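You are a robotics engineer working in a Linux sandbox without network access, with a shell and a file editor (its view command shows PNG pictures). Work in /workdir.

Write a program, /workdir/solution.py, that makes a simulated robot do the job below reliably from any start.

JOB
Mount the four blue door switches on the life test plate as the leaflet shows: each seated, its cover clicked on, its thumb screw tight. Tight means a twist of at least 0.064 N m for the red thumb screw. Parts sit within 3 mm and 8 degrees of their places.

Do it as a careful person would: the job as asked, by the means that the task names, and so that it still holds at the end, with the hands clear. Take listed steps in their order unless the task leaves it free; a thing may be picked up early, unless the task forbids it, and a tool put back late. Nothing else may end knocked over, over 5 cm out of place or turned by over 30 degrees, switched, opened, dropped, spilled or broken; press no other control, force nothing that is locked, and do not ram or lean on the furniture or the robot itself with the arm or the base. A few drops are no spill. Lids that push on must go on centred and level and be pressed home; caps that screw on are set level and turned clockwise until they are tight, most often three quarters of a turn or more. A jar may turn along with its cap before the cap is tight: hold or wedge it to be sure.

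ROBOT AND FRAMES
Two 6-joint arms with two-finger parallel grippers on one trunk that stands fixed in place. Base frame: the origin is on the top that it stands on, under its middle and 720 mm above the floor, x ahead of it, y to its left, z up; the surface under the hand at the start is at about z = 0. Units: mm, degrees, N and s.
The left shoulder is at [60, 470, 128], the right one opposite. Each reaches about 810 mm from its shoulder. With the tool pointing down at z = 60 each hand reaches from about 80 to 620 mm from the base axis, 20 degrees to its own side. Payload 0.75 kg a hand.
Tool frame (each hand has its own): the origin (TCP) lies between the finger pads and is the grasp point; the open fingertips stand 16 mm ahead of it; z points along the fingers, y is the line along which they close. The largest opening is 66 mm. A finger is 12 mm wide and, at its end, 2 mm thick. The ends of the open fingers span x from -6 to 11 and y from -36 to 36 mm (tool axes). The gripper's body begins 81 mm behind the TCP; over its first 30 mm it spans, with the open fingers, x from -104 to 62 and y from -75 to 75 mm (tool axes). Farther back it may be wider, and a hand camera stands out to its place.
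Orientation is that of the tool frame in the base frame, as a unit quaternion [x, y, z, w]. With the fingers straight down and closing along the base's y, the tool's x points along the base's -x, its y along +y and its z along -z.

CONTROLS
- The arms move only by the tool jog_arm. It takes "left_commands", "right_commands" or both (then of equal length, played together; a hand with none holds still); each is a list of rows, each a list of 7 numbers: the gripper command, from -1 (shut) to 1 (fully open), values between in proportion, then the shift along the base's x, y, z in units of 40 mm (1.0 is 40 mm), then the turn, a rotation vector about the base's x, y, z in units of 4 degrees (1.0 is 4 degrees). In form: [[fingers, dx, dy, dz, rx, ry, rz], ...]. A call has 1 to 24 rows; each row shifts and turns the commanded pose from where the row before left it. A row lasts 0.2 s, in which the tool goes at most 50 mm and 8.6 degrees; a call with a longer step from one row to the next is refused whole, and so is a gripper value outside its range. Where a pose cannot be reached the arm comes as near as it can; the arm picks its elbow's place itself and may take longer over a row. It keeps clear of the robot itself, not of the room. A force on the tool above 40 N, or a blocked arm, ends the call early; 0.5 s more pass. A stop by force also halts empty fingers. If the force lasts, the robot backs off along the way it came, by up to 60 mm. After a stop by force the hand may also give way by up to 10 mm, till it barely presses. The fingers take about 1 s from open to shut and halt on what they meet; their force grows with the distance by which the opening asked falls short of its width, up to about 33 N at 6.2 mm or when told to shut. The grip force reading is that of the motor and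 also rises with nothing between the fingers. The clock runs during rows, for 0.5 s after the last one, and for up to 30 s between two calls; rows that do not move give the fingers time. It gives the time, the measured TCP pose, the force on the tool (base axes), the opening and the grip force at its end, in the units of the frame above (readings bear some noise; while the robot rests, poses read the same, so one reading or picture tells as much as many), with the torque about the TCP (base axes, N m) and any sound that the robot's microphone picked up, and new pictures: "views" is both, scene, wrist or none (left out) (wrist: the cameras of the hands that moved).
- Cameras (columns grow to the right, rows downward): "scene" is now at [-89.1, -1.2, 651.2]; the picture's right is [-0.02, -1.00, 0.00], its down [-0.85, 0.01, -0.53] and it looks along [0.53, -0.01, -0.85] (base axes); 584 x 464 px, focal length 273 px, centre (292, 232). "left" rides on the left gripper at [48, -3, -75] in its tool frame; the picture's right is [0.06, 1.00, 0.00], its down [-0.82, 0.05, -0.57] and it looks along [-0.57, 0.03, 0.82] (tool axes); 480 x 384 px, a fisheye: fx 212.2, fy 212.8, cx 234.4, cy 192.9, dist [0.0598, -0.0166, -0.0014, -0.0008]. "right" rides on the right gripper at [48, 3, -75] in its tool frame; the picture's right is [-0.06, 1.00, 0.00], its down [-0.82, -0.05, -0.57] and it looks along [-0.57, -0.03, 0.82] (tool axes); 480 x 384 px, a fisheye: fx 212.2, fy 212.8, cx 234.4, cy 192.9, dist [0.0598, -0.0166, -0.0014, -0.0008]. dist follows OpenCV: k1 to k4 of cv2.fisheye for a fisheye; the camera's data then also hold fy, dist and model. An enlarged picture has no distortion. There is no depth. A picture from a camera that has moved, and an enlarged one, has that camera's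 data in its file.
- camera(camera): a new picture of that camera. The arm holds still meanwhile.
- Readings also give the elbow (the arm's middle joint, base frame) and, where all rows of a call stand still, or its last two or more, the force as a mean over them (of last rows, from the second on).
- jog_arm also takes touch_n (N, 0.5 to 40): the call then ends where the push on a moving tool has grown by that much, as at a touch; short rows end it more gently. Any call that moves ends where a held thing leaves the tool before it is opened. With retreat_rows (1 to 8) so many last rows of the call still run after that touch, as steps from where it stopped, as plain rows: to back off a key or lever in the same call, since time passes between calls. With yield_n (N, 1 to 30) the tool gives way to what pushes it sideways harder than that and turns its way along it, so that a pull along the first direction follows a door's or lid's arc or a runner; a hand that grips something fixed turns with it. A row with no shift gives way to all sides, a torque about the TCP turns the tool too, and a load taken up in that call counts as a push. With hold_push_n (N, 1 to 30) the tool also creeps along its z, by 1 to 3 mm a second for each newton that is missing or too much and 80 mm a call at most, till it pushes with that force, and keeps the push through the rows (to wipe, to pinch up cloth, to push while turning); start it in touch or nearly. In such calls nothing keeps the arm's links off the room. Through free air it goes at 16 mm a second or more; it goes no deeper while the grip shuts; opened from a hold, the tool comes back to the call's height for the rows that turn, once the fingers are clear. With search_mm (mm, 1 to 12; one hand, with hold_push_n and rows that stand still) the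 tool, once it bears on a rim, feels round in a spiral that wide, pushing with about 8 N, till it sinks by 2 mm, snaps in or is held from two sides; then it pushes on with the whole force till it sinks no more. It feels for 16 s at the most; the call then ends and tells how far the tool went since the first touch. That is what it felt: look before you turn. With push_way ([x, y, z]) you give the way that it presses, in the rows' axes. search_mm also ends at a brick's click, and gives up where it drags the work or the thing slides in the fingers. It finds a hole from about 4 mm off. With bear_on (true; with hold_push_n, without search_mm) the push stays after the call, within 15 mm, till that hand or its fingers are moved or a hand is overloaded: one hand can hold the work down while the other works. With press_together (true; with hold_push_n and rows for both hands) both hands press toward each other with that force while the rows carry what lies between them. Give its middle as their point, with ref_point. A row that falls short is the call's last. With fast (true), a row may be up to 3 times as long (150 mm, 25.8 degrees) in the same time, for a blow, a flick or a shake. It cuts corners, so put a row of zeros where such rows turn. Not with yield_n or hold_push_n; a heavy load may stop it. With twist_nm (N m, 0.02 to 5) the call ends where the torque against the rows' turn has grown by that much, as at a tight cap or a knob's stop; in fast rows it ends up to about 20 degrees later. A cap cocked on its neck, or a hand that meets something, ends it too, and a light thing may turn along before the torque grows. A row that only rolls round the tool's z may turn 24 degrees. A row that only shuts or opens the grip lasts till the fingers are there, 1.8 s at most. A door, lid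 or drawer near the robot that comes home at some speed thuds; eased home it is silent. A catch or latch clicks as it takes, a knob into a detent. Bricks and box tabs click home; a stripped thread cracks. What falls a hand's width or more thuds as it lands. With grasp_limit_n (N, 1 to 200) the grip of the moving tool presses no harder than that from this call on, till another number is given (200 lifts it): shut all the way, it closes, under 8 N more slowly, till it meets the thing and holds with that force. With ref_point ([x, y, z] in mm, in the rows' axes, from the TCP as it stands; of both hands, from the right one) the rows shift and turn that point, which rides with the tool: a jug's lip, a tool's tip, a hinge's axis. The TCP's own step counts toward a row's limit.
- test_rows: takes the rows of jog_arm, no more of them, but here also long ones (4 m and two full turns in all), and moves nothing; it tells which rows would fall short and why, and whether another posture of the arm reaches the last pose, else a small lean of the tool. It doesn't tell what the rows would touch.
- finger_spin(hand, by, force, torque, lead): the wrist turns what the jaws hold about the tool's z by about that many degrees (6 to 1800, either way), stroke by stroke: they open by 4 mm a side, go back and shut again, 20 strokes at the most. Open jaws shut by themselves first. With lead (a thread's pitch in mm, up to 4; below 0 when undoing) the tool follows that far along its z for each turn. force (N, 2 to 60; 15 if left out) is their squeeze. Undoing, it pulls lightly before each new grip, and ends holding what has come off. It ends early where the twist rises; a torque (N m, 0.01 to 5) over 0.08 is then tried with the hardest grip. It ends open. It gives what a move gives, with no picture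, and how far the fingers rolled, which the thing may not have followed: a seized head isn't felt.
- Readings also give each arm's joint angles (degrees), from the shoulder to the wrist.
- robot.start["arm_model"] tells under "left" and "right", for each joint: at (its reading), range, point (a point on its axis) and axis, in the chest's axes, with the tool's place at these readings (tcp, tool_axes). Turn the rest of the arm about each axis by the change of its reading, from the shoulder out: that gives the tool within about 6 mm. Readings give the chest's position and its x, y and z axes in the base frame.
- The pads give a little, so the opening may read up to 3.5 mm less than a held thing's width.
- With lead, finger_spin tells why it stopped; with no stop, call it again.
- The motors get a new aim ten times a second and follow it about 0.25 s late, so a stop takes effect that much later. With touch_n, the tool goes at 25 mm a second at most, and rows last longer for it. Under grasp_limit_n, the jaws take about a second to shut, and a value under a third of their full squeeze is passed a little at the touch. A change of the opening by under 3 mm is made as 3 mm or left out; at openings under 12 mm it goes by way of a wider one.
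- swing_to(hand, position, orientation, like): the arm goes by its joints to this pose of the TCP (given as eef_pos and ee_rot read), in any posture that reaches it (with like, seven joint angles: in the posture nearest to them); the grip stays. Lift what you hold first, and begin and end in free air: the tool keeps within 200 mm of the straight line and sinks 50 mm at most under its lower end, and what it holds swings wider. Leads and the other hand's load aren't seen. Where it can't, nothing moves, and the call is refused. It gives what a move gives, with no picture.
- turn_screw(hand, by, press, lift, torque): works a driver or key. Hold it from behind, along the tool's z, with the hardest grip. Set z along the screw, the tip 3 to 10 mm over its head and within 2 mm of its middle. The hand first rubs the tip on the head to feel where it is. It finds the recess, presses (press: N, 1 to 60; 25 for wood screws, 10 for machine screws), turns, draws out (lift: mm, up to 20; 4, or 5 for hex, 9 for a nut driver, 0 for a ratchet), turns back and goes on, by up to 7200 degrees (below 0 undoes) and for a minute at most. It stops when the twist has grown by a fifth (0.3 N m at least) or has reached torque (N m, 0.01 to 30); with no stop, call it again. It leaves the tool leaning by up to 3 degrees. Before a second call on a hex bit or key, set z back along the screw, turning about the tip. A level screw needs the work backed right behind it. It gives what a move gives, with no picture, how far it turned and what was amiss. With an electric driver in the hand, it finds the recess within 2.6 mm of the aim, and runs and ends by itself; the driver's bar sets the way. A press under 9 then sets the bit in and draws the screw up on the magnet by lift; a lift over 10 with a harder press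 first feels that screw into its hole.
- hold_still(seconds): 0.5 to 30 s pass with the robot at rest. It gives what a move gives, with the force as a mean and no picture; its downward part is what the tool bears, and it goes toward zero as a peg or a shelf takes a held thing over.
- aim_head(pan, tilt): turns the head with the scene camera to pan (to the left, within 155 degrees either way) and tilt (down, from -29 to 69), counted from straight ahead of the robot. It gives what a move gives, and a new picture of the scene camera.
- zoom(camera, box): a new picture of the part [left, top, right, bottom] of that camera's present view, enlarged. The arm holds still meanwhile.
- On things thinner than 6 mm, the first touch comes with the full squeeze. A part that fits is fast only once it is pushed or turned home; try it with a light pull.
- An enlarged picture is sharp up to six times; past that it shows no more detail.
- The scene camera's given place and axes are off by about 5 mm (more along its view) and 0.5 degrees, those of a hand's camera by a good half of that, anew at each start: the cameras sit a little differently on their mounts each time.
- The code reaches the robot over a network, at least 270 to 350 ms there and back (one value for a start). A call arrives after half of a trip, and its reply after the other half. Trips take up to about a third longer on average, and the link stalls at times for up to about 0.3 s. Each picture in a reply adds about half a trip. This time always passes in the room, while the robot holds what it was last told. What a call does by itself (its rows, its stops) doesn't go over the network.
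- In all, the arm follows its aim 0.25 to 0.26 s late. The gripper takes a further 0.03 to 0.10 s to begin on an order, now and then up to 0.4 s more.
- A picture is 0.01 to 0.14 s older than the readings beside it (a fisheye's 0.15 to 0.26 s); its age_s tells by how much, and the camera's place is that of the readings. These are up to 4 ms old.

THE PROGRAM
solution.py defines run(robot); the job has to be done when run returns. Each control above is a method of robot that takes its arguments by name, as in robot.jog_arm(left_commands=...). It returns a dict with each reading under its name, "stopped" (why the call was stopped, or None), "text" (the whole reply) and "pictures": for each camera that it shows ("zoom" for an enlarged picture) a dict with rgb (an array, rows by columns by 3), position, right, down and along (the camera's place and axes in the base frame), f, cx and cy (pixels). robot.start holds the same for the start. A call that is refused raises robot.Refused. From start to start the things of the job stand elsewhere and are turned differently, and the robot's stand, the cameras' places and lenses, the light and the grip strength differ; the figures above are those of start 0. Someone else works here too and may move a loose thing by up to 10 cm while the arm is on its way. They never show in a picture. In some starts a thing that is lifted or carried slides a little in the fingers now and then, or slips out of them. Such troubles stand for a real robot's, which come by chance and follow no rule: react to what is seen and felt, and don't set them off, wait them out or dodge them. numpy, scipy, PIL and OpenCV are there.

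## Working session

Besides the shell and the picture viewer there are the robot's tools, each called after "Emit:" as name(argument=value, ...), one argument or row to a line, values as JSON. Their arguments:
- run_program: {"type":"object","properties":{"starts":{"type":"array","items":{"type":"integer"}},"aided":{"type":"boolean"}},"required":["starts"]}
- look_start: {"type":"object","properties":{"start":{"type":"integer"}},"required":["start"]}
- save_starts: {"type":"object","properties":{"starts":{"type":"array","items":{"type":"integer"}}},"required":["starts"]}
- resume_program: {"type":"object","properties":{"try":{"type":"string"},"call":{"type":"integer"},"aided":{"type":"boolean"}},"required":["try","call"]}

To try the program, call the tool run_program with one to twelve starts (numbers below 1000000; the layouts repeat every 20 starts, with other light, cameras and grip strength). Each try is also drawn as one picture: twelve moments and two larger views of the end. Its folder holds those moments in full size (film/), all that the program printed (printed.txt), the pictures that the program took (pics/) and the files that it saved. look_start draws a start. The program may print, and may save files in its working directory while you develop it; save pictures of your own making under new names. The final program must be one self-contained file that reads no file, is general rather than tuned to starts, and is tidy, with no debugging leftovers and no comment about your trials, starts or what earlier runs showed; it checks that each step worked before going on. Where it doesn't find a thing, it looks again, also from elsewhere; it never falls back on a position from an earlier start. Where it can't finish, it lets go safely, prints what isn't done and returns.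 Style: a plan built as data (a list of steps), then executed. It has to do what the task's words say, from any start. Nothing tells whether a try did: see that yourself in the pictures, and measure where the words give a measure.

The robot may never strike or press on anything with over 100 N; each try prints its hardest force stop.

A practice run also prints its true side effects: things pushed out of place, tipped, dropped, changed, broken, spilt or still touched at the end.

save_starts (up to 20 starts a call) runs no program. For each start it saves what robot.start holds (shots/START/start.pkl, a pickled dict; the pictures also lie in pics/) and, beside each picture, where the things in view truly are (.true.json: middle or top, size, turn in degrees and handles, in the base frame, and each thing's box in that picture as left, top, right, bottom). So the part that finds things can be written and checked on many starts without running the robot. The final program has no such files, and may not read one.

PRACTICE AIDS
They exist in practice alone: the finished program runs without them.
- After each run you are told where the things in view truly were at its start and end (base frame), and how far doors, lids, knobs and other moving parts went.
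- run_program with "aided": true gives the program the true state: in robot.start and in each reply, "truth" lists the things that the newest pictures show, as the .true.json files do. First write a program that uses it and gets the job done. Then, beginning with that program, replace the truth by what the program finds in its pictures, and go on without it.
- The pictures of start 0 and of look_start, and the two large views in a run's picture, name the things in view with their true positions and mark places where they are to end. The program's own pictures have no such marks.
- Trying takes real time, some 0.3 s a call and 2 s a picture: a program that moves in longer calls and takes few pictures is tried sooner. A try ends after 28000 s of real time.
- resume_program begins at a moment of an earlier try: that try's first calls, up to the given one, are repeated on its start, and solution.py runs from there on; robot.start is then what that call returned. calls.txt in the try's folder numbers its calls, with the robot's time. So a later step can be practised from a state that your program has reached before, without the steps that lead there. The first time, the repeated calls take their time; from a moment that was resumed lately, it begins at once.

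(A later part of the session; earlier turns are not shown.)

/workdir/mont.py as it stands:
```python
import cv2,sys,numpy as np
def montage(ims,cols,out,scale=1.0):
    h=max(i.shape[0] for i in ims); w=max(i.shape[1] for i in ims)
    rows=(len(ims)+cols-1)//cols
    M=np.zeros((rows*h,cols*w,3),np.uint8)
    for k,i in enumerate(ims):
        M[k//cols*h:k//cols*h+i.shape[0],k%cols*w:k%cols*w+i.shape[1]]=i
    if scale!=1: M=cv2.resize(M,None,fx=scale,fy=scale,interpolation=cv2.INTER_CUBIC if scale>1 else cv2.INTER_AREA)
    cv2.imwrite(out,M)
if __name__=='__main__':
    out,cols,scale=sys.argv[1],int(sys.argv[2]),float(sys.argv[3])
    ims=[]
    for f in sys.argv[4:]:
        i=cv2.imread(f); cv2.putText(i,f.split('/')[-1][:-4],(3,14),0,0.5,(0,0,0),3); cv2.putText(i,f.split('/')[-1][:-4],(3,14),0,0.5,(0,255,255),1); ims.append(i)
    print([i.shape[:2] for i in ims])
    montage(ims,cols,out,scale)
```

Emit:
run_program(
  starts=[74,75,76,77,78,79,80,81,82,83,84,85],
)

```text
start 74: the program ran to its end; ended at 1699 s after 975 calls; force stops 0; side effects: none; picture: runs/041_start74/film.png
truly, at the start (base frame, mm): blue door switch middle [167.0, 166.0, 8.0], turned -40.0 degrees; blue door switch middle [170.0, 243.0, 14.0], turned 146.0 degrees; blue door switch middle [340.0, 177.0, 8.0], turned -161.0 degrees; blue door switch middle [83.0, 278.0, 8.0], turned -159.0 degrees; grey switch cover middle [368.0, -112.0, 8.0], turned 110.0 degrees; red thumb screw middle [307.0, -235.0, 10.0], turned 6.0 degrees; grey switch cover middle [168.0, 105.0, 8.0], turned -164.0 degrees; red thumb screw middle [299.0, -103.0, 10.0], turned 153.0 degrees; grey switch cover middle [458.0, 185.0, 8.0], turned 42.0 degrees; red thumb screw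 middle [466.0, -109.0, 10.0], turned -35.0 degrees; grey switch cover middle [228.0, -183.0, 8.0], turned -90.0 degrees; red thumb screw middle [139.0, -11.0, 10.0], turned 143.0 degrees; boot tip middle [181.0, 108.0, 18.0], slid to 0.0 (shut 0.0, open 4.0); boot tip middle [373.0, -125.0, 18.0], slid to 0.0 (shut 0.0, open 4.0); screw holder middle [418.0, 50.0, 8.0], turned -90.0 degrees; boot tip middle [228.0, -169.0, 18.0], slid to 0.0 (shut 0.0, open 4.0)
truly, at the end (base frame, mm): blue door switch middle [314.0, -28.0, 28.0], turned 0.0 degrees; blue door switch middle [314.0, 128.0, 28.0], turned -1.0 degrees; blue door switch middle [314.0, 24.0, 28.0], turned 0.0 degrees; blue door switch middle [314.0, 76.0, 28.0], turned 1.0 degrees; grey switch cover middle [314.0, 24.0, 45.0], turned 0.0 degrees; red thumb screw middle [327.0, 128.0, 53.0], turned -163.0 degrees; grey switch cover middle [314.0, 76.0, 45.0], turned 1.0 degrees; red thumb screw middle [328.0, -28.0, 53.0], turned -163.0 degrees; grey switch cover middle [314.0, 128.0, 45.0], turned -1.0 degrees; red thumb screw middle [327.0, 76.0, 53.0], turned 13.0 degrees; grey switch cover middle [314.0, -28.0, 45.0], turned -1.0 degrees; red thumb screw middle [327.0, 24.0, 53.0], turned -89.0 degrees; brown switch housing middle [290.0, -568.0, 18.0], turned -78.0 degrees; black rubber boot middle [388.0, -570.0, 11.0], turned -90.0 degrees; steel switch plate middle [314.0, -305.0, 21.0], turned -180.0 degrees; coil spring middle [373.0, -319.0, 23.0], turned -90.0 degrees
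truly, parts that move: boot tip slides from 0 (shut) to 4 (open) mm: 0 at the start, 0 to 0.1 on the way, 0 at the end; switch plunger slides from 0 (shut) to 8 (open) mm: 0 at the start, 0 to 7.9 on the way, 0 at the end
seat the switch at RR: dropped on purpose
seat the switch at FL: no switch could be taken as it lay
seat the switch at FL: no switch could be taken as it lay
click on the cover at FL: dropped on purpose
put in the screw at FL: dropped on purpose
all done at 1698.5 calls 975

start 75: the program ran to its end; ended at 1843 s after 1029 calls; force stops 0; side effects: none; picture: runs/041_start75/film.png
truly, at the start (base frame, mm): blue door switch middle [245.0, 19.0, 8.0], turned -56.0 degrees; blue door switch middle [198.0, 300.0, 14.0], turned 55.0 degrees; blue door switch middle [342.0, 399.0, 8.0], turned 133.0 degrees; blue door switch middle [429.0, -68.0, 8.0], turned -14.0 degrees; grey switch cover middle [149.0, 96.0, 8.0], turned -81.0 degrees; red thumb screw middle [392.0, 334.0, 10.0], turned 18.0 degrees; grey switch cover middle [331.0, -135.0, 8.0], turned 71.0 degrees; red thumb screw middle [436.0, -204.0, 10.0], turned -78.0 degrees; grey switch cover middle [106.0, -53.0, 8.0], turned -45.0 degrees; red thumb screw middle [428.0, -128.0, 10.0], turned 84.0 degrees; grey switch cover middle [195.0, -264.0, 8.0], turned 149.0 degrees; red thumb screw middle [213.0, -32.0, 10.0], turned -174.0 degrees; screw holder middle [418.0, 50.0, 8.0], turned -90.0 degrees; boot tip middle [326.0, -148.0, 18.0], slid to 0.0 (shut 0.0, open 4.0); switch carrier middle [343.0, 250.0, 8.0], turned -90.0 degrees; switch plunger middle [221.0, 20.0, 10.0], slid to 0.0 (shut 0.0, open 8.0)
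truly, at the end (base frame, mm): blue door switch middle [314.0, 128.0, 28.0], turned 0.0 degrees; blue door switch middle [314.0, -28.0, 28.0], turned 0.0 degrees; blue door switch middle [314.0, 25.0, 28.0], turned 2.0 degrees; blue door switch middle [314.0, 76.0, 28.0], turned -1.0 degrees; grey switch cover middle [314.0, 76.0, 45.0], turned -1.0 degrees; red thumb screw middle [327.0, 76.0, 53.0], turned 18.0 degrees; grey switch cover middle [314.0, 24.0, 45.0], turned 1.0 degrees; red thumb screw middle [328.0, 24.0, 53.0], turned 107.0 degrees; grey switch cover middle [314.0, 128.0, 45.0], turned 0.0 degrees; red thumb screw middle [328.0, -28.0, 53.0], turned -133.0 degrees; grey switch cover middle [314.0, -28.0, 45.0], turned -1.0 degrees; red thumb screw middle [327.0, 128.0, 53.0], turned -176.0 degrees; brown switch housing middle [290.0, -568.0, 18.0], turned -78.0 degrees; black rubber boot middle [388.0, -570.0, 11.0], turned -90.0 degrees; steel switch plate middle [314.0, -305.0, 21.0], turned -180.0 degrees; red tape gun middle [162.0, 662.0, 29.0], turned 6.0 degrees
truly, parts that move: boot tip slides from 0 (shut) to 4 (open) mm: 0 at the start, 0 to 0 on the way, 0 at the end; switch plunger slides from 0 (shut) to 8 (open) mm: 0 at the start, 0 to 7.2 on the way, 0 at the end
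seat the switch at FR: dropped on purpose
click on the cover at FL: dropped on purpose
put in the screw at RR: dropped on purpose
put in the screw at RR: the screw is not where it was
put in the screw at RL: the screw does not show in the fingers
all done at 1842.7 calls 1029

start 76: the program ran to its end; ended at 2020 s after 1137 calls; force stops 0; side effects: none; picture: runs/041_start76/film.png
truly, at the start (base frame, mm): blue door switch middle [393.0, 226.0, 8.0], turned -14.0 degrees; blue door switch middle [181.0, 239.0, 14.0], turned 83.0 degrees; blue door switch middle [387.0, 374.0, 8.0], turned 119.0 degrees; blue door switch middle [233.0, 402.0, 8.0], turned 39.0 degrees; grey switch cover middle [130.0, 159.0, 8.0], turned -174.0 degrees; red thumb screw middle [87.0, 315.0, 10.0], turned -113.0 degrees; grey switch cover middle [135.0, 68.0, 8.0], turned -21.0 degrees; red thumb screw middle [280.0, 235.0, 10.0], turned 113.0 degrees; grey switch cover middle [106.0, -4.0, 8.0], turned 150.0 degrees; red thumb screw middle [321.0, 139.0, 10.0], turned 69.0 degrees; grey switch cover middle [184.0, -21.0, 8.0], turned 162.0 degrees; red thumb screw middle [240.0, -89.0, 10.0], turned 37.0 degrees; leaflet middle [537.0, -420.0, 133.0], turned -90.0 degrees; black rubber boot middle [338.0, -520.0, 11.0], turned -90.0 degrees; brown switch housing middle [240.0, -518.0, 18.0], turned -78.0 degrees; coil spring middle [323.0, -269.0, 23.0], turned -90.0 degrees
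truly, at the end (base frame, mm): blue door switch middle [264.0, 178.0, 28.0], turned 0.0 degrees; blue door switch middle [264.0, 22.0, 28.0], turned 0.0 degrees; blue door switch middle [264.0, 74.0, 28.0], turned 0.0 degrees; blue door switch middle [264.0, 126.0, 28.0], turned 0.0 degrees; grey switch cover middle [264.0, 178.0, 45.0], turned 0.0 degrees; red thumb screw middle [278.0, 126.0, 53.0], turned 18.0 degrees; grey switch cover middle [264.0, 74.0, 45.0], turned 0.0 degrees; red thumb screw middle [277.0, 22.0, 53.0], turned -115.0 degrees; grey switch cover middle [264.0, 126.0, 45.0], turned 1.0 degrees; red thumb screw middle [277.0, 178.0, 53.0], turned 55.0 degrees; grey switch cover middle [264.0, 22.0, 45.0], turned 0.0 degrees; red thumb screw middle [278.0, 74.0, 53.0], turned 35.0 degrees; brown switch housing middle [240.0, -518.0, 18.0], turned -78.0 degrees; black rubber boot middle [338.0, -520.0, 11.0], turned -90.0 degrees; switch carrier middle [293.0, 300.0, 8.0], turned -90.0 degrees; coil spring middle [323.0, -269.0, 23.0], turned -90.0 degrees
truly, parts that move: switch plunger slides from 0 (shut) to 8 (open) mm: 0 at the start, 0 to 3.6 on the way, 0 at the end; boot tip slides from 0 (shut) to 4 (open) mm: 0 at the start, 0 to 0.2 on the way, 0 at the end
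seat the switch at FR: dropped on purpose
click on the cover at RL: dropped on purpose
click on the cover at RL: no cover could be taken as it lay
click on the cover at RL: the cover is not where it was
click on the cover at RL: no cover could be taken as it lay
click on the cover at RL: no cover could be taken as it lay
click on the cover at FL: the cover does not go into its place
put in the screw at FL: the fingers do not get round the screw
put in the screw at FL: no screw could be taken as it lay
put in the screw at FL: dropped on purpose
all done at 2019.7 calls 1137

start 77: the program ran to its end; ended at 2186 s after 1228 calls; force stops 0; side effects: none; picture: runs/041_start77/film.png
truly, at the start (base frame, mm): blue door switch middle [177.0, 326.0, 8.0], turned 36.0 degrees; blue door switch middle [199.0, 84.0, 14.0], turned 76.0 degrees; blue door switch middle [254.0, 44.0, 8.0], turned 101.0 degrees; blue door switch middle [168.0, 172.0, 11.0], turned 109.0 degrees; grey switch cover middle [295.0, -99.0, 8.0], turned 165.0 degrees; red thumb screw middle [394.0, 248.0, 10.0], turned -135.0 degrees; grey switch cover middle [427.0, -111.0, 8.0], turned -47.0 degrees; red thumb screw middle [478.0, 294.0, 10.0], turned -89.0 degrees; grey switch cover middle [457.0, -261.0, 8.0], turned -85.0 degrees; red thumb screw middle [382.0, 101.0, 10.0], turned -15.0 degrees; grey switch cover middle [252.0, -193.0, 8.0], turned -2.0 degrees; red thumb screw middle [445.0, 170.0, 10.0], turned 77.0 degrees; boot tip middle [308.0, -103.0, 18.0], slid to 0.0 (shut 0.0, open 4.0); boot tip middle [418.0, -101.0, 18.0], slid to 0.0 (shut 0.0, open 4.0); switch plunger middle [255.0, 42.0, 32.0], slid to 0.0 (shut 0.0, open 8.0); screw holder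 middle [418.0, 50.0, 8.0], turned -90.0 degrees
truly, at the end (base frame, mm): blue door switch middle [314.0, -28.0, 28.0], turned 0.0 degrees; blue door switch middle [314.0, 128.0, 28.0], turned 0.0 degrees; blue door switch middle [314.0, 24.0, 28.0], turned -1.0 degrees; blue door switch middle [314.0, 77.0, 28.0], turned 1.0 degrees; grey switch cover middle [314.0, 77.0, 45.0], turned 1.0 degrees; red thumb screw middle [327.0, 24.0, 53.0], turned 16.0 degrees; grey switch cover middle [314.0, 24.0, 45.0], turned -1.0 degrees; red thumb screw middle [327.0, 76.0, 53.0], turned 28.0 degrees; grey switch cover middle [314.0, 128.0, 45.0], turned -1.0 degrees; red thumb screw middle [327.0, 128.0, 53.0], turned 1.0 degrees; grey switch cover middle [314.0, -28.0, 45.0], turned 0.0 degrees; red thumb screw middle [328.0, -28.0, 53.0], turned 20.0 degrees; brown switch housing middle [290.0, -568.0, 18.0], turned -78.0 degrees; steel switch plate middle [314.0, -305.0, 21.0], turned -180.0 degrees; black rubber boot middle [388.0, -570.0, 11.0], turned -90.0 degrees; coil spring middle [373.0, -319.0, 23.0], turned -90.0 degrees
truly, parts that move: boot tip slides from 0 (shut) to 4 (open) mm: 0 at the start, 0 to 0.2 on the way, 0 at the end; switch plunger slides from 0 (shut) to 8 (open) mm: 0 at the start, 0 to 7.8 on the way, 0 at the end
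seat the switch at RR: dropped on purpose
seat the switch at FR: no switch could be taken as it lay
seat the switch at FL: the part slipped out of the right hand
seat the switch at FL: the part slipped out of the right hand
seat the switch at FL: a switch could not be made out as it lay
seat the switch at FL: the fingers do not get round the switch
seat the switch at FL: no switch could be taken as it lay
seat the switch at FL: no switch could be taken as it lay
click on the cover at RR: dropped on purpose
put in the screw at FL: dropped on purpose
all done at 2185.6 calls 1228

start 78: the program ran to its end; ended at 2336 s after 1311 calls; force stops 0; side effects: none; picture: runs/041_start78/film.png
truly, at the start (base frame, mm): blue door switch middle [420.0, 329.0, 13.0], turned -78.0 degrees; blue door switch middle [269.0, 422.0, 8.0], turned 131.0 degrees; blue door switch middle [113.0, 239.0, 8.0], turned 142.0 degrees; blue door switch middle [403.0, 250.0, 8.0], turned 115.0 degrees; grey switch cover middle [145.0, -116.0, 8.0], turned -128.0 degrees; red thumb screw middle [220.0, 123.0, 10.0], turned -143.0 degrees; grey switch cover middle [187.0, 4.0, 8.0], turned -68.0 degrees; red thumb screw middle [508.0, -121.0, 10.0], turned -23.0 degrees; grey switch cover middle [192.0, 196.0, 8.0], turned 70.0 degrees; red thumb screw middle [294.0, -140.0, 10.0], turned 84.0 degrees; grey switch cover middle [366.0, -178.0, 8.0], turned -148.0 degrees; red thumb screw middle [339.0, -93.0, 10.0], turned 100.0 degrees; boot tip middle [182.0, 17.0, 18.0], slid to 0.0 (shut 0.0, open 4.0); switch carrier middle [343.0, 300.0, 8.0], turned -90.0 degrees; boot tip middle [154.0, -105.0, 18.0], slid to 0.0 (shut 0.0, open 4.0); switch plunger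 middle [271.0, 420.0, 32.0], slid to 0.0 (shut 0.0, open 8.0)
truly, at the end (base frame, mm): blue door switch middle [314.0, 74.0, 28.0], turned -1.0 degrees; blue door switch middle [314.0, 178.0, 28.0], turned 0.0 degrees; blue door switch middle [314.0, 126.0, 28.0], turned 0.0 degrees; blue door switch middle [314.0, 21.0, 28.0], turned -1.0 degrees; grey switch cover middle [314.0, 126.0, 45.0], turned 0.0 degrees; red thumb screw middle [328.0, 126.0, 53.0], turned 63.0 degrees; grey switch cover middle [314.0, 74.0, 45.0], turned -1.0 degrees; red thumb screw middle [328.0, 178.0, 53.0], turned 170.0 degrees; grey switch cover middle [314.0, 178.0, 45.0], turned 0.0 degrees; red thumb screw middle [328.0, 22.0, 53.0], turned -130.0 degrees; grey switch cover middle [314.0, 21.0, 45.0], turned -2.0 degrees; red thumb screw middle [327.0, 74.0, 53.0], turned -41.0 degrees; brown switch housing middle [290.0, -518.0, 18.0], turned -78.0 degrees; black rubber boot middle [388.0, -520.0, 11.0], turned -90.0 degrees; switch carrier middle [343.0, 300.0, 8.0], turned -90.0 degrees; steel switch plate middle [314.0, -255.0, 21.0], turned -180.0 degrees
truly, parts that move: boot tip slides from 0 (shut) to 4 (open) mm: 0 at the start, 0 to 0 on the way, 0 at the end; switch plunger slides from 0 (shut) to 8 (open) mm: 0 at the start, 0 to 7.8 on the way, 0 at the end
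seat the switch at FR: dropped on purpose
seat the switch at FR: no switch could be taken as it lay
seat the switch at FR: the part slipped out of the left hand
seat the switch at FL: no switch could be taken as it lay
click on the cover at FR: dropped on purpose
put in the screw at RR: the screw does not sit at its place
put in the screw at RL: dropped on purpose
put in the screw at RL: the screw does not show in the fingers
put in the screw at RL: the screw does not show in the fingers
put in the screw at RL: the screw does not show in the fingers
put in the screw at RL: the screw does not show in the fingers
put in the screw at RL: the screw does not show in the fingers
all done at 2335.8 calls 1311

start 79: the program ran to its end; ended at 1400 s after 747 calls; force stops 0; side effects: none; picture: runs/041_start79/film.png
truly, at the start (base frame, mm): blue door switch middle [280.0, 371.0, 8.0], turned 112.0 degrees; blue door switch middle [470.0, 190.0, 14.0], turned -90.0 degrees; blue door switch middle [394.0, 309.0, 8.0], turned -99.0 degrees; blue door switch middle [374.0, 125.0, 8.0], turned -72.0 degrees; grey switch cover middle [338.0, -95.0, 8.0], turned 110.0 degrees; red thumb screw middle [381.0, 54.0, 10.0], turned -104.0 degrees; grey switch cover middle [428.0, -138.0, 8.0], turned 20.0 degrees; red thumb screw middle [377.0, -23.0, 10.0], turned -164.0 degrees; grey switch cover middle [228.0, -30.0, 8.0], turned -68.0 degrees; red thumb screw middle [184.0, 43.0, 10.0], turned -35.0 degrees; grey switch cover middle [282.0, -139.0, 8.0], turned 60.0 degrees; red thumb screw middle [125.0, 37.0, 10.0], turned -100.0 degrees; boot tip middle [343.0, -108.0, 18.0], slid to 0.0 (shut 0.0, open 4.0); switch plunger middle [394.0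, 312.0, 32.0], slid to 0.0 (shut 0.0, open 8.0); boot tip middle [415.0, -142.0, 18.0], slid to 0.0 (shut 0.0, open 4.0); boot tip middle [275.0, -151.0, 18.0], slid to 0.0 (shut 0.0, open 4.0)
truly, at the end (base frame, mm): blue door switch middle [314.0, 128.0, 28.0], turned 0.0 degrees; blue door switch middle [314.0, 24.0, 28.0], turned 0.0 degrees; blue door switch middle [314.0, 76.0, 28.0], turned -1.0 degrees; blue door switch middle [314.0, -28.0, 28.0], turned 0.0 degrees; grey switch cover middle [314.0, -28.0, 45.0], turned 0.0 degrees; red thumb screw middle [381.0, 54.0, 10.0], turned -104.0 degrees; grey switch cover middle [314.0, 76.0, 45.0], turned 0.0 degrees; red thumb screw middle [328.0, 24.0, 56.0], turned -141.0 degrees; grey switch cover middle [314.0, 24.0, 45.0], turned 0.0 degrees; red thumb screw middle [184.0, 43.0, 10.0], turned -35.0 degrees; grey switch cover middle [314.0, 128.0, 45.0], turned 0.0 degrees; red thumb screw middle [328.0, -28.0, 53.0], turned 36.0 degrees; brown switch housing middle [290.0, -568.0, 18.0], turned -78.0 degrees; steel switch plate middle [314.0, -305.0, 21.0], turned -180.0 degrees; black rubber boot middle [388.0, -570.0, 11.0], turned -90.0 degrees; coil spring middle [373.0, -319.0, 23.0], turned -90.0 degrees
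truly, parts that move: boot tip slides from 0 (shut) to 4 (open) mm: 0 at the start, 0 to 0.2 on the way, 0 at the end; switch plunger slides from 0 (shut) to 8 (open) mm: 0 at the start, 0 to 6.2 on the way, 0 at the end
seat the switch at RR: dropped on purpose
click on the cover at RR: dropped on purpose
click on the cover at RR: the cover is not where it was
put in the screw at RL: the screw does not show in the fingers
free the hands: the part slipped out of the right hand
put in the screw at RL: the part slipped out of the left hand
put in the screw at RL: the part slipped out of the left hand
put in the screw at RL: no screw could be taken as it lay
put in the screw at RL: the part slipped out of the left hand
put in the screw at RL: the part slipped out of the left hand
put in the screw at RL: no screw could be taken as it lay
put in the screw at RL: the part slipped out of the left hand
not done: put in the screw at RL at 1400.2 calls 747

start 80: the program ran to its end; ended at 1894 s after 1112 calls; force stops 0; side effects: none; picture: runs/041_start80/film.png
truly, at the start (base frame, mm): blue door switch middle [144.0, 188.0, 8.0], turned -172.0 degrees; blue door switch middle [338.0, 334.0, 14.0], turned 157.0 degrees; blue door switch middle [440.0, 180.0, 8.0], turned -134.0 degrees; blue door switch middle [181.0, 288.0, 8.0], turned 122.0 degrees; grey switch cover middle [349.0, -103.0, 8.0], turned -22.0 degrees; red thumb screw middle [464.0, -62.0, 10.0], turned 23.0 degrees; grey switch cover middle [199.0, -109.0, 8.0], turned 41.0 degrees; red thumb screw middle [313.0, -226.0, 10.0], turned -30.0 degrees; grey switch cover middle [422.0, -143.0, 8.0], turned -11.0 degrees; red thumb screw middle [141.0, 76.0, 10.0], turned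 -107.0 degrees; grey switch cover middle [276.0, -162.0, 8.0], turned -32.0 degrees; red thumb screw middle [209.0, 10.0, 10.0], turned 51.0 degrees; black rubber boot middle [388.0, -570.0, 11.0], turned -90.0 degrees; leaflet middle [587.0, -470.0, 133.0], turned -90.0 degrees; coil spring middle [373.0, -319.0, 23.0], turned -90.0 degrees; brown switch housing middle [290.0, -568.0, 18.0], turned -78.0 degrees
truly, at the end (base frame, mm): blue door switch middle [314.0, 128.0, 28.0], turned 0.0 degrees; blue door switch middle [314.0, 24.0, 28.0], turned -1.0 degrees; blue door switch middle [314.0, -28.0, 28.0], turned 1.0 degrees; blue door switch middle [314.0, 76.0, 28.0], turned 1.0 degrees; grey switch cover middle [314.0, 24.0, 45.0], turned -1.0 degrees; red thumb screw middle [327.0, 76.0, 53.0], turned -9.0 degrees; grey switch cover middle [314.0, 76.0, 45.0], turned 1.0 degrees; red thumb screw middle [327.0, -28.0, 53.0], turned -104.0 degrees; grey switch cover middle [314.0, 128.0, 45.0], turned 0.0 degrees; red thumb screw middle [327.0, 24.0, 53.0], turned 7.0 degrees; grey switch cover middle [314.0, -28.0, 45.0], turned 1.0 degrees; red thumb screw middle [327.0, 128.0, 53.0], turned 20.0 degrees; brown switch housing middle [290.0, -568.0, 18.0], turned -78.0 degrees; steel switch plate middle [314.0, -305.0, 21.0], turned -180.0 degrees; black rubber boot middle [388.0, -570.0, 11.0], turned -90.0 degrees; coil spring middle [373.0, -319.0, 23.0], turned -90.0 degrees
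truly, parts that move: switch plunger slides from 0 (shut) to 8 (open) mm: 0 at the start, 0 to 0 on the way, 0 at the end; boot tip slides from 0 (shut) to 4 (open) mm: 0 at the start, 0 to 0 on the way, 0 at the end
seat the switch at FL: dropped on purpose
click on the cover at RL: dropped on purpose
click on the cover at RL: the cover is not where it was
put in the screw at RL: the screw does not show in the fingers
put in the screw at FR: dropped on purpose
put in the screw at FR: the part slipped out of the left hand
put in the screw at FR: the part slipped out of the left hand
put in the screw at FR: no screw could be taken as it lay
put in the screw at FR: the part slipped out of the left hand
put in the screw at FR: the part slipped out of the left hand
put in the screw at FR: no screw could be taken as it lay
all done at 1893.7 calls 1112

start 81: the program ran to its end; ended at 1568 s after 857 calls; force stops 0; side effects: none; picture: runs/041_start81/film.png
truly, at the start (base frame, mm): blue door switch middle [357.0, -12.0, 20.0], turned -142.0 degrees; blue door switch middle [444.0, 254.0, 14.0], turned -103.0 degrees; blue door switch middle [382.0, 310.0, 8.0], turned 101.0 degrees; blue door switch middle [205.0, 62.0, 8.0], turned -87.0 degrees; grey switch cover middle [367.0, 60.0, 8.0], turned -89.0 degrees; red thumb screw middle [292.0, -173.0, 10.0], turned 103.0 degrees; grey switch cover middle [214.0, -88.0, 8.0], turned -60.0 degrees; red thumb screw middle [249.0, 99.0, 10.0], turned -106.0 degrees; grey switch cover middle [369.0, 136.0, 8.0], turned -101.0 degrees; red thumb screw middle [324.0, -113.0, 10.0], turned -128.0 degrees; grey switch cover middle [345.0, -228.0, 8.0], turned 99.0 degrees; red thumb screw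 middle [423.0, -179.0, 10.0], turned 84.0 degrees; boot tip middle [372.0, 149.0, 18.0], slid to 0.0 (shut 0.0, open 4.0); boot tip middle [367.0, 74.0, 18.0], slid to 0.0 (shut 0.0, open 4.0); switch plunger middle [373.0, -3.0, 35.0], slid to 0.0 (shut 0.0, open 8.0); switch carrier middle [355.0, 227.0, 8.0], turned -96.0 degrees
truly, at the end (base frame, mm): blue door switch middle [314.0, 128.0, 28.0], turned -1.0 degrees; blue door switch middle [314.0, 24.0, 28.0], turned -1.0 degrees; blue door switch middle [314.0, 76.0, 28.0], turned 0.0 degrees; blue door switch middle [314.0, -29.0, 28.0], turned -2.0 degrees; grey switch cover middle [314.0, 76.0, 45.0], turned -1.0 degrees; red thumb screw middle [381.0, -1.0, 10.0], turned 20.0 degrees; grey switch cover middle [313.0, 24.0, 45.0], turned -1.0 degrees; red thumb screw middle [249.0, 99.0, 10.0], turned -106.0 degrees; grey switch cover middle [314.0, 128.0, 45.0], turned -1.0 degrees; red thumb screw middle [208.0, 0.0, 10.0], turned -1.0 degrees; grey switch cover middle [314.0, -29.0, 45.0], turned -2.0 degrees; red thumb screw middle [328.0, -28.0, 53.0], turned -85.0 degrees; brown switch housing middle [290.0, -568.0, 18.0], turned -78.0 degrees; black rubber boot middle [388.0, -570.0, 11.0], turned -90.0 degrees; steel switch plate middle [314.0, -305.0, 21.0], turned -180.0 degrees; red tape gun middle [162.0, 662.0, 29.0], turned 6.0 degrees
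truly, parts that move: boot tip slides from 0 (shut) to 4 (open) mm: 0 at the start, 0 to 0 on the way, 0 at the end; switch plunger slides from 0 (shut) to 8 (open) mm: 0 at the start, 0 to 7.2 on the way, 0 at the end
seat the switch at RR: dropped on purpose
click on the cover at RR: dropped on purpose
put in the screw at RL: dropped on purpose
put in the screw at RL: the screw does not show in the fingers
put in the screw at RL: the screw does not show in the fingers
put in the screw at RL: the screw does not show in the fingers
put in the screw at RL: the screw does not show in the fingers
put in the screw at RL: the screw does not show in the fingers
put in the screw at RL: the screw does not show in the fingers
put in the screw at RL: the screw does not show in the fingers
not done: put in the screw at RL at 1568.2 calls 857

start 82: the program ran to its end; ended at 2068 s after 1183 calls; force stops 0; side effects: none; picture: runs/041_start82/film.png
truly, at the start (base frame, mm): blue door switch middle [412.0, 161.0, 8.0], turned -18.0 degrees; blue door switch middle [150.0, 214.0, 14.0], turned -38.0 degrees; blue door switch middle [329.0, 375.0, 8.0], turned -138.0 degrees; blue door switch middle [280.0, 208.0, 11.0], turned 74.0 degrees; grey switch cover middle [146.0, -42.0, 8.0], turned -11.0 degrees; red thumb screw middle [376.0, -29.0, 10.0], turned 104.0 degrees; grey switch cover middle [243.0, -158.0, 8.0], turned 90.0 degrees; red thumb screw middle [242.0, 93.0, 10.0], turned -23.0 degrees; grey switch cover middle [157.0, 85.0, 8.0], turned 8.0 degrees; red thumb screw middle [436.0, -68.0, 10.0], turned -12.0 degrees; grey switch cover middle [347.0, -138.0, 8.0], turned -17.0 degrees; red thumb screw middle [153.0, -175.0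, 10.0], turned 54.0 degrees; switch plunger middle [277.0, 200.0, 34.0], slid to 0.0 (shut 0.0, open 8.0); boot tip middle [334.0, -134.0, 18.0], slid to 0.0 (shut 0.0, open 4.0); switch plunger middle [409.0, 162.0, 32.0], slid to 0.0 (shut 0.0, open 8.0); boot tip middle [243.0, -172.0, 18.0], slid to 0.0 (shut 0.0, open 4.0)
truly, at the end (base frame, mm): blue door switch middle [314.0, 128.0, 28.0], turned 0.0 degrees; blue door switch middle [314.0, -27.0, 28.0], turned 2.0 degrees; blue door switch middle [314.0, 76.0, 28.0], turned 0.0 degrees; blue door switch middle [314.0, 24.0, 28.0], turned -1.0 degrees; grey switch cover middle [314.0, 128.0, 45.0], turned 0.0 degrees; red thumb screw middle [328.0, -28.0, 53.0], turned -89.0 degrees; grey switch cover middle [314.0, -27.0, 45.0], turned 2.0 degrees; red thumb screw middle [328.0, 128.0, 53.0], turned 30.0 degrees; grey switch cover middle [314.0, 76.0, 45.0], turned 0.0 degrees; red thumb screw middle [328.0, 76.0, 53.0], turned 43.0 degrees; grey switch cover middle [314.0, 24.0, 45.0], turned -1.0 degrees; red thumb screw middle [327.0, 24.0, 53.0], turned -102.0 degrees; brown switch housing middle [290.0, -568.0, 18.0], turned -78.0 degrees; steel switch plate middle [314.0, -305.0, 21.0], turned -180.0 degrees; black rubber boot middle [388.0, -570.0, 11.0], turned -90.0 degrees; coil spring middle [373.0, -319.0, 23.0], turned -90.0 degrees
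truly, parts that move: switch plunger slides from 0 (shut) to 8 (open) mm: 0 at the start, 0 to 6.9 on the way, 0 at the end; boot tip slides from 0 (shut) to 4 (open) mm: 0 at the start, 0 to 0 on the way, 0 at the end
seat the switch at FR: dropped on purpose
seat the switch at FL: the switch is not where it was
click on the cover at FR: dropped on purpose
put in the screw at RL: the screw does not show in the fingers
put in the screw at RL: the screw does not show in the fingers
put in the screw at RL: the screw does not show in the fingers
put in the screw at RL: the screw does not show in the fingers
free the hands: the part slipped out of the right hand
put in the screw at FL: dropped on purpose
put in the screw at FL: the fingers do not get round the screw
put in the screw at FL: the fingers do not get round the screw
put in the screw at FL: no screw could be taken as it lay
all done at 2068.2 calls 1183

start 83: the program ran to its end; ended at 3015 s after 1491 calls; force stops 0; side effects: none; picture: runs/041_start83/film.png
truly, at the start (base frame, mm): blue door switch middle [359.0, 351.0, 8.0], turned 25.0 degrees; blue door switch middle [244.0, 60.0, 14.0], turned 21.0 degrees; blue door switch middle [183.0, 275.0, 8.0], turned -43.0 degrees; blue door switch middle [207.0, 169.0, 8.0], turned -59.0 degrees; grey switch cover middle [355.0, -155.0, 8.0], turned -162.0 degrees; red thumb screw middle [431.0, -153.0, 10.0], turned -46.0 degrees; grey switch cover middle [270.0, -109.0, 8.0], turned 90.0 degrees; red thumb screw middle [441.0, 189.0, 10.0], turned -176.0 degrees; grey switch cover middle [517.0, -214.0, 8.0], turned -146.0 degrees; red thumb screw middle [176.0, 92.0, 10.0], turned -99.0 degrees; grey switch cover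 middle [169.0, -159.0, 8.0], turned -18.0 degrees; red thumb screw middle [446.0, -73.0, 10.0], turned -55.0 degrees; black rubber boot middle [388.0, -570.0, 11.0], turned -90.0 degrees; leaflet middle [587.0, -470.0, 133.0], turned -90.0 degrees; switch plunger middle [357.0, 350.0, 32.0], slid to 0.0 (shut 0.0, open 8.0); brown switch housing middle [290.0, -568.0, 18.0], turned -78.0 degrees
truly, at the end (base frame, mm): blue door switch middle [314.0, 128.0, 28.0], turned 0.0 degrees; blue door switch middle [314.0, -29.0, 28.0], turned -2.0 degrees; blue door switch middle [314.0, 76.0, 28.0], turned 0.0 degrees; blue door switch middle [314.0, 24.0, 28.0], turned 2.0 degrees; grey switch cover middle [314.0, -29.0, 45.0], turned -2.0 degrees; red thumb screw middle [328.0, -28.0, 53.0], turned -103.0 degrees; grey switch cover middle [314.0, 24.0, 45.0], turned 2.0 degrees; red thumb screw middle [328.0, 128.0, 53.0], turned 79.0 degrees; grey switch cover middle [314.0, 76.0, 45.0], turned 0.0 degrees; red thumb screw middle [327.0, 24.0, 53.0], turned -12.0 degrees; grey switch cover middle [314.0, 128.0, 45.0], turned -1.0 degrees; red thumb screw middle [327.0, 76.0, 53.0], turned 164.0 degrees; brown switch housing middle [290.0, -568.0, 18.0], turned -78.0 degrees; steel switch plate middle [314.0, -305.0, 21.0], turned -180.0 degrees; black rubber boot middle [388.0, -570.0, 11.0], turned -90.0 degrees; coil spring middle [373.0, -319.0, 23.0], turned -90.0 degrees
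truly, parts that move: switch plunger slides from 0 (shut) to 8 (open) mm: 0 at the start, 0 to 8 on the way, 0 at the end; boot tip slides from 0 (shut) to 4 (open) mm: 0 at the start, 0 to 2.7 on the way, 0 at the end
seat the switch at FR: dropped on purpose
click on the cover at RR: dropped on purpose
click on the cover at RR: the fingers do not get round the cover
click on the cover at RR: the fingers do not get round the cover
click on the cover at RR: no cover could be taken as it lay
click on the cover at RR: a cover could not be made out as it lay
click on the cover at FR: no cover could be taken as it lay
click on the cover at FR: a cover could not be made out as it lay
click on the cover at FL: no cover could be taken as it lay
click on the cover at FL: the cover is not where it was
put in the screw at RL: dropped on purpose
all done at 3014.9 calls 1491

start 84: the program ran to its end; ended at 1674 s after 946 calls; force stops 0; side effects: none; picture: runs/041_start84/film.png
truly, at the start (base frame, mm): blue door switch middle [340.0, 165.0, 8.0], turned 170.0 degrees; blue door switch middle [101.0, 179.0, 14.0], turned -166.0 degrees; blue door switch middle [203.0, 169.0, 10.0], turned -138.0 degrees; blue door switch middle [352.0, 276.0, 8.0], turned -59.0 degrees; grey switch cover middle [76.0, -24.0, 8.0], turned -100.0 degrees; red thumb screw middle [7.0, 214.0, 10.0], turned -100.0 degrees; grey switch cover middle [131.0, -155.0, 8.0], turned -131.0 degrees; red thumb screw middle [263.0, 314.0, 10.0], turned 164.0 degrees; grey switch cover middle [253.0, -112.0, 8.0], turned -113.0 degrees; red thumb screw middle [356.0, 29.0, 10.0], turned 103.0 degrees; grey switch cover middle [319.0, -158.0, 8.0], turned -49.0 degrees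; red thumb screw middle [268.0, 4.0, 10.0], turned -109.0 degrees; boot tip middle [258.0, -99.0, 18.0], slid to 0.0 (shut 0.0, open 4.0); screw holder middle [318.0, 50.0, 8.0], turned -90.0 degrees; boot tip middle [310.0, -147.0, 18.0], slid to 0.0 (shut 0.0, open 4.0); switch plunger middle [342.0, 164.0, 32.0], slid to 0.0 (shut 0.0, open 8.0)
truly, at the end (base frame, mm): blue door switch middle [214.0, -28.0, 28.0], turned 0.0 degrees; blue door switch middle [214.0, 24.0, 28.0], turned 0.0 degrees; blue door switch middle [214.0, 128.0, 28.0], turned 0.0 degrees; blue door switch middle [214.0, 76.0, 28.0], turned 0.0 degrees; grey switch cover middle [214.0, 128.0, 45.0], turned 0.0 degrees; red thumb screw middle [227.0, 128.0, 53.0], turned 17.0 degrees; grey switch cover middle [214.0, 76.0, 45.0], turned 0.0 degrees; red thumb screw middle [227.0, 76.0, 53.0], turned -145.0 degrees; grey switch cover middle [214.0, 24.0, 45.0], turned 0.0 degrees; red thumb screw middle [228.0, -28.0, 53.0], turned -76.0 degrees; grey switch cover middle [214.0, -28.0, 45.0], turned 0.0 degrees; red thumb screw middle [227.0, 24.0, 53.0], turned 32.0 degrees; brown switch housing middle [190.0, -568.0, 18.0], turned -78.0 degrees; black rubber boot middle [288.0, -570.0, 11.0], turned -90.0 degrees; coil spring middle [273.0, -319.0, 23.0], turned -90.0 degrees; steel switch plate middle [214.0, -305.0, 21.0], turned -180.0 degrees
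truly, parts that move: boot tip slides from 0 (shut) to 4 (open) mm: 0 at the start, 0 to 0 on the way, 0 at the end; switch plunger slides from 0 (shut) to 8 (open) mm: 0 at the start, 0 to 8 on the way, 0 at the end
seat the switch at FR: dropped on purpose
click on the cover at RR: dropped on purpose
click on the cover at RL: the cover does not show in the fingers
put in the screw at FR: dropped on purpose
all done at 1673.9 calls 946

start 85: the program ran to its end; ended at 1902 s after 997 calls; force stops 0; side effects: none; picture: runs/041_start85/film.png
truly, at the start (base frame, mm): blue door switch middle [299.0, 405.0, 8.0], turned 83.0 degrees; blue door switch middle [44.0, 110.0, 14.0], turned -106.0 degrees; blue door switch middle [288.0, 179.0, 8.0], turned 101.0 degrees; blue door switch middle [367.0, 174.0, 8.0], turned -49.0 degrees; grey switch cover middle [82.0, -6.0, 8.0], turned -97.0 degrees; red thumb screw middle [187.0, 329.0, 10.0], turned -176.0 degrees; grey switch cover middle [250.0, -116.0, 8.0], turned -28.0 degrees; red thumb screw middle [98.0, -149.0, 10.0], turned -10.0 degrees; grey switch cover middle [352.0, -135.0, 8.0], turned -21.0 degrees; red thumb screw middle [284.0, 12.0, 10.0], turned 42.0 degrees; grey switch cover middle [345.0, -195.0, 8.0], turned -165.0 degrees; red thumb screw middle [147.0, -30.0, 10.0], turned -120.0 degrees; screw holder middle [318.0, 50.0, 8.0], turned -90.0 degrees; boot tip middle [238.0, -109.0, 18.0], slid to 0.0 (shut 0.0, open 4.0); boot tip middle [339.0, -130.0, 18.0], slid to 0.0 (shut 0.0, open 4.0); switch plunger middle [288.0, 176.0, 32.0], slid to 0.0 (shut 0.0, open 8.0)
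truly, at the end (base frame, mm): blue door switch middle [214.0, 24.0, 28.0], turned 1.0 degrees; blue door switch middle [214.0, 76.0, 28.0], turned -2.0 degrees; blue door switch middle [214.0, -28.0, 28.0], turned 0.0 degrees; blue door switch middle [214.0, 128.0, 28.0], turned -1.0 degrees; grey switch cover middle [214.0, 128.0, 45.0], turned 0.0 degrees; red thumb screw middle [227.0, 24.0, 53.0], turned 18.0 degrees; grey switch cover middle [214.0, 75.0, 45.0], turned -2.0 degrees; red thumb screw middle [228.0, -28.0, 53.0], turned -102.0 degrees; grey switch cover middle [214.0, 24.0, 45.0], turned 1.0 degrees; red thumb screw middle [227.0, 128.0, 53.0], turned 146.0 degrees; grey switch cover middle [214.0, -28.0, 45.0], turned 0.0 degrees; red thumb screw middle [227.0, 76.0, 53.0], turned 51.0 degrees; brown switch housing middle [190.0, -568.0, 18.0], turned -78.0 degrees; black rubber boot middle [288.0, -570.0, 11.0], turned -90.0 degrees; coil spring middle [273.0, -319.0, 23.0], turned -90.0 degrees; steel switch plate middle [214.0, -305.0, 21.0], turned -180.0 degrees
truly, parts that move: boot tip slides from 0 (shut) to 4 (open) mm: 0 at the start, 0 to 0 on the way, 0 at the end; switch plunger slides from 0 (shut) to 8 (open) mm: 0 at the start, 0 to 6.9 on the way, 0 at the end
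seat the switch at FR: dropped on purpose
seat the switch at FL: no switch could be taken as it lay
seat the switch at FL: the switch does not show in the fingers
click on the cover at FL: dropped on purpose
put in the screw at RR: dropped on purpose
all done at 1901.8 calls 997
```

```bash
cd /workdir; for s in 78 79 81 82 75 80; do echo == $s; grep -B3 "screw does not show" runs/041_start$s/dev.txt | grep -E "in hand|lowered" | cut -c1-170 | head -6; done; echo; for f in runs/041_*/dev.txt; do awk '/=====/{k=($0 ~ /put in the screw/)} k&&/lowered to/{l=$0; getline; print l, $0}' $f; done | sed -E 's/.*lowered to \[ *([-0-9.]+) +([-0-9.]+) +([-0-9.]+)[^]]*\].* q ([0-9. ]+) change.*origin moved ([0-9.]+).*/\1 \2 \3 \5 \4/' | awk '{m=0; for(i=5;i<=NF;i++) if($i>m) m=$i; printf "h%s/m%s/q%s  ", $3,$4,m} END{print ""}'
```

```text
== 78
 787 1412.9   lowered to [ 1.3 -0.9  5.4 -0.1 -0.7 -0.2]
 788 1412.9   in hand open 18.2 q 0.26 0.27 0.24 0.20 0.26 0.26 0.11 0.18 change [0.0 0.0 0.0] [ 0.0  0.0 -0.0] centre [ 2.8 -0.0 12.4] origin moved 0.0 z 66
 844 1503.2   lowered to [ 1.1 -0.7  0.1 -0.1 -0.1  0.1]
 845 1503.2   in hand open 18.2 q 0.21 0.21 0.16 0.17 0.16 0.20 0.08 0.07 change [0.0 0.0 0.0] [ 0.0 -0.0  0.0] centre [ 2.4 -0.0 12.6] origin moved 0.0 z 66
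 889 1580.4   lowered to [-0.2  0.5  0.5 -0.1 -0.0  0.3]
 890 1580.4   in hand open 17.9 q 0.21 0.21 0.16 0.15 0.16 0.20 0.09 0.08 change [0.0 0.0 0.0] [0.0 0.0 0.0] centre [ 1.4 -0.1 12.4] origin moved 0.0 z 64
== 79
 546 1037.6   lowered to [-1.5 -1.1  0.4 -0.2  0.3 -0.4]
 547 1037.6   in hand open 18.1 q 0.19 0.21 0.18 0.14 0.18 0.17 0.06 0.05 change [0.0 0.0 0.0] [-0.0  0.0  0.0] centre [ 0.9  0.2 11.9] origin moved 0.0 z 66
== 81
 569 1040.1   lowered to [ 0.9  0.4  0.6  0.3 -0.2  0.0]
 570 1040.1   in hand open 17.9 q 0.25 0.21 0.13 0.17 0.15 0.09 0.07 0.06 change [0.0 0.0 0.0] [ 0.0  0.0 -0.0] centre [ 2.5 -0.2 14.6] origin moved 0.0 z 63
 628 1149.8   lowered to [-0.2  0.6  0.9  0.2 -0.4  0.1]
 629 1149.8   in hand open 18.0 q 0.18 0.14 0.12 0.11 0.14 0.23 0.10 0.13 change [0.0 0.0 0.0] [ 0.0 -0.0  0.0] centre [ 2.1 -0.3 11.7] origin moved 0.0 z 65
 672 1227.0   lowered to [ 0.4 -0.2  0.8 -0.2  0.2 -0.0]
 673 1227.0   in hand open 17.9 q 0.10 0.21 0.12 0.11 0.15 0.22 0.10 0.09 change [0.0 0.0 0.0] [-0.0  0.0 -0.0] centre [ 3.0 -0.3 11.8] origin moved 0.0 z 66
== 82
 578  984.0   lowered to [-0.9 -0.2  0.3  0.1  0.2 -0.0]
 579  984.0   in hand open 18.0 q 0.21 0.20 0.17 0.18 0.30 0.26 0.10 0.13 change [0.0 0.0 0.0] [ 0.0 -0.0 -0.0] centre [ 2.0 -0.1 11.9] origin moved 0.0 z 66
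 621 1054.8   lowered to [-0.7 -0.7  0.5 -0.1  0.0 -0.0]
 622 1054.8   in hand open 17.8 q 0.24 0.24 0.23 0.19 0.29 0.26 0.21 0.14 change [0.0 0.0 0.0] [0.0 0.0 0.0] centre [ 2.2 -0.1 11.8] origin moved 0.0 z 65
 663 1124.0   lowered to [-0.7 -0.5 -0.0 -0.2  0.2 -0.4]
 664 1124.0   in hand open 17.8 q 0.26 0.25 0.19 0.22 0.22 0.30 0.23 0.14 change [0.0 0.0 0.0] [ 0.0  0.0 -0.0] centre [ 3.9 -0.1 11.1] origin moved 0.0 z 64
== 75
 705 1249.7   lowered to [-0.1  0.2 -0.3  0.0  0.1 -0.1]
 706 1249.7   in hand open 17.9 q 0.24 0.25 0.12 0.13 0.16 0.14 0.05 0.07 change [0.0 0.0 0.0] [ 0.0 -0.0  0.0] centre [ 1.8  0.4 12.4] origin moved 0.0 z 66
== 80
 573  964.3   lowered to [-0.2  0.5  0.1 -0.1  0.4 -0.2]
 574  964.3   in hand open 18.3 q 0.19 0.20 0.18 0.15 0.15 0.14 0.23 0.17 change [0.0 0.0 0.0] [-0.0  0.0 -0.0] centre [ 3.7  0.1 12.8] origin moved 0.0 z 62

h0.8/m0.5/q0.62  h1.5/m0.7/q0.42  h2.8/m2.9/q0.66  h0.7/m1.1/q0.69  h0.2/m0.5/q0.74  h-0.2/m0.3/q0.64  h-0.3/m0.0/q0.25  h-0.1/m0.5/q0.41  h0.2/m0.4/q0.66  h0.2/m0.1/q0.55  h0.8/m0.2/q0.76  h0.5/m0.3/q0.68  h1.4/m0.3/q0.60  h0.4/m0.5/q0.72  h0.8/m1.8/q0.71  h-0.5/m0.6/q0.73  h0.7/m0.5/q0.76  h0.1/m0.2/q0.70  h1.0/m0.2/q0.67  h-0.3/m0.7/q0.66  h5.4/m0.0/q0.27  h6.9/m0.2/q0.30  h0.1/m0.0/q0.21  h0.5/m0.0/q0.21  h0.2/m0.0/q0.20  h0.7/m0.0/q0.21  h-0.3/m0.3/q0.38  h0.2/m0.1/q0.67  h0.6/m2.3/q0.71  h0.9/m0.1/q0.73  h0.4/m0.0/q0.21  h0.9/m2.9/q0.71  h-0.5/m0.3/q0.72  h0.1/m0.0/q0.23  h-0.4/m0.2/q0.66  h-0.8/m0.1/q0.68  h0.3/m0.9/q0.74  h0.6/m0.0/q0.25  h0.9/m0.0/q0.23  h0.8/m0.0/q0.22  h1.0/m0.0/q0.17  h0.5/m0.0/q0.24  h0.6/m0.0/q0.21  h0.1/m0.0/q0.27  h0.9/m2.9/q0.74  h0.9/m1.3/q0.77  h0.3/m0.0/q0.30  h0.5/m0.0/q0.29  h-0.0/m0.0/q0.30  h0.3/m0.0/q0.26  h0.3/m0.2/q0.62  h0.4/m0.3/q0.71  h0.7/m0.1/q0.61  h0.9/m0.1/q0.71  h-0.2/m1.1/q0.67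  h0.5/m0.2/q0.72  h-1.7/m0.2/q0.63  h0.2/m0.4/q0.70  h-0.2/m0.4/q0.74  h-0.1/m0.2/q0.70  h1.0/m1.2/q0.74  h1.2/m0.4/q0.63  h3.2/m0.2/q0.63  h-0.5/m0.2/q0.64  h0.6/m2.0/q0.73  
```

```bash
cd /workdir; L=""; for s in 78 79 81 82 75 80; do for n in $(grep "screw does not show" runs/041_start$s/dev.txt | awk '{print $1}' | head -2); do L="$L runs/041_start$s/o$(printf %04d $n)_hand.jpg"; done; done; echo $L; python3 mont.py /tmp/m.png 5 0.5 $L
```

```text
runs/041_start78/o0788_hand.jpg runs/041_start78/o0845_hand.jpg runs/041_start79/o0547_hand.jpg runs/041_start81/o0570_hand.jpg runs/041_start81/o0629_hand.jpg runs/041_start82/o0579_hand.jpg runs/041_start82/o0622_hand.jpg runs/041_start75/o0706_hand.jpg runs/041_start80/o0574_hand.jpg
[(480, 480), (480, 480), (480, 480), (480, 480), (480, 480), (480, 480), (480, 480), (480, 480), (480, 480)]
```

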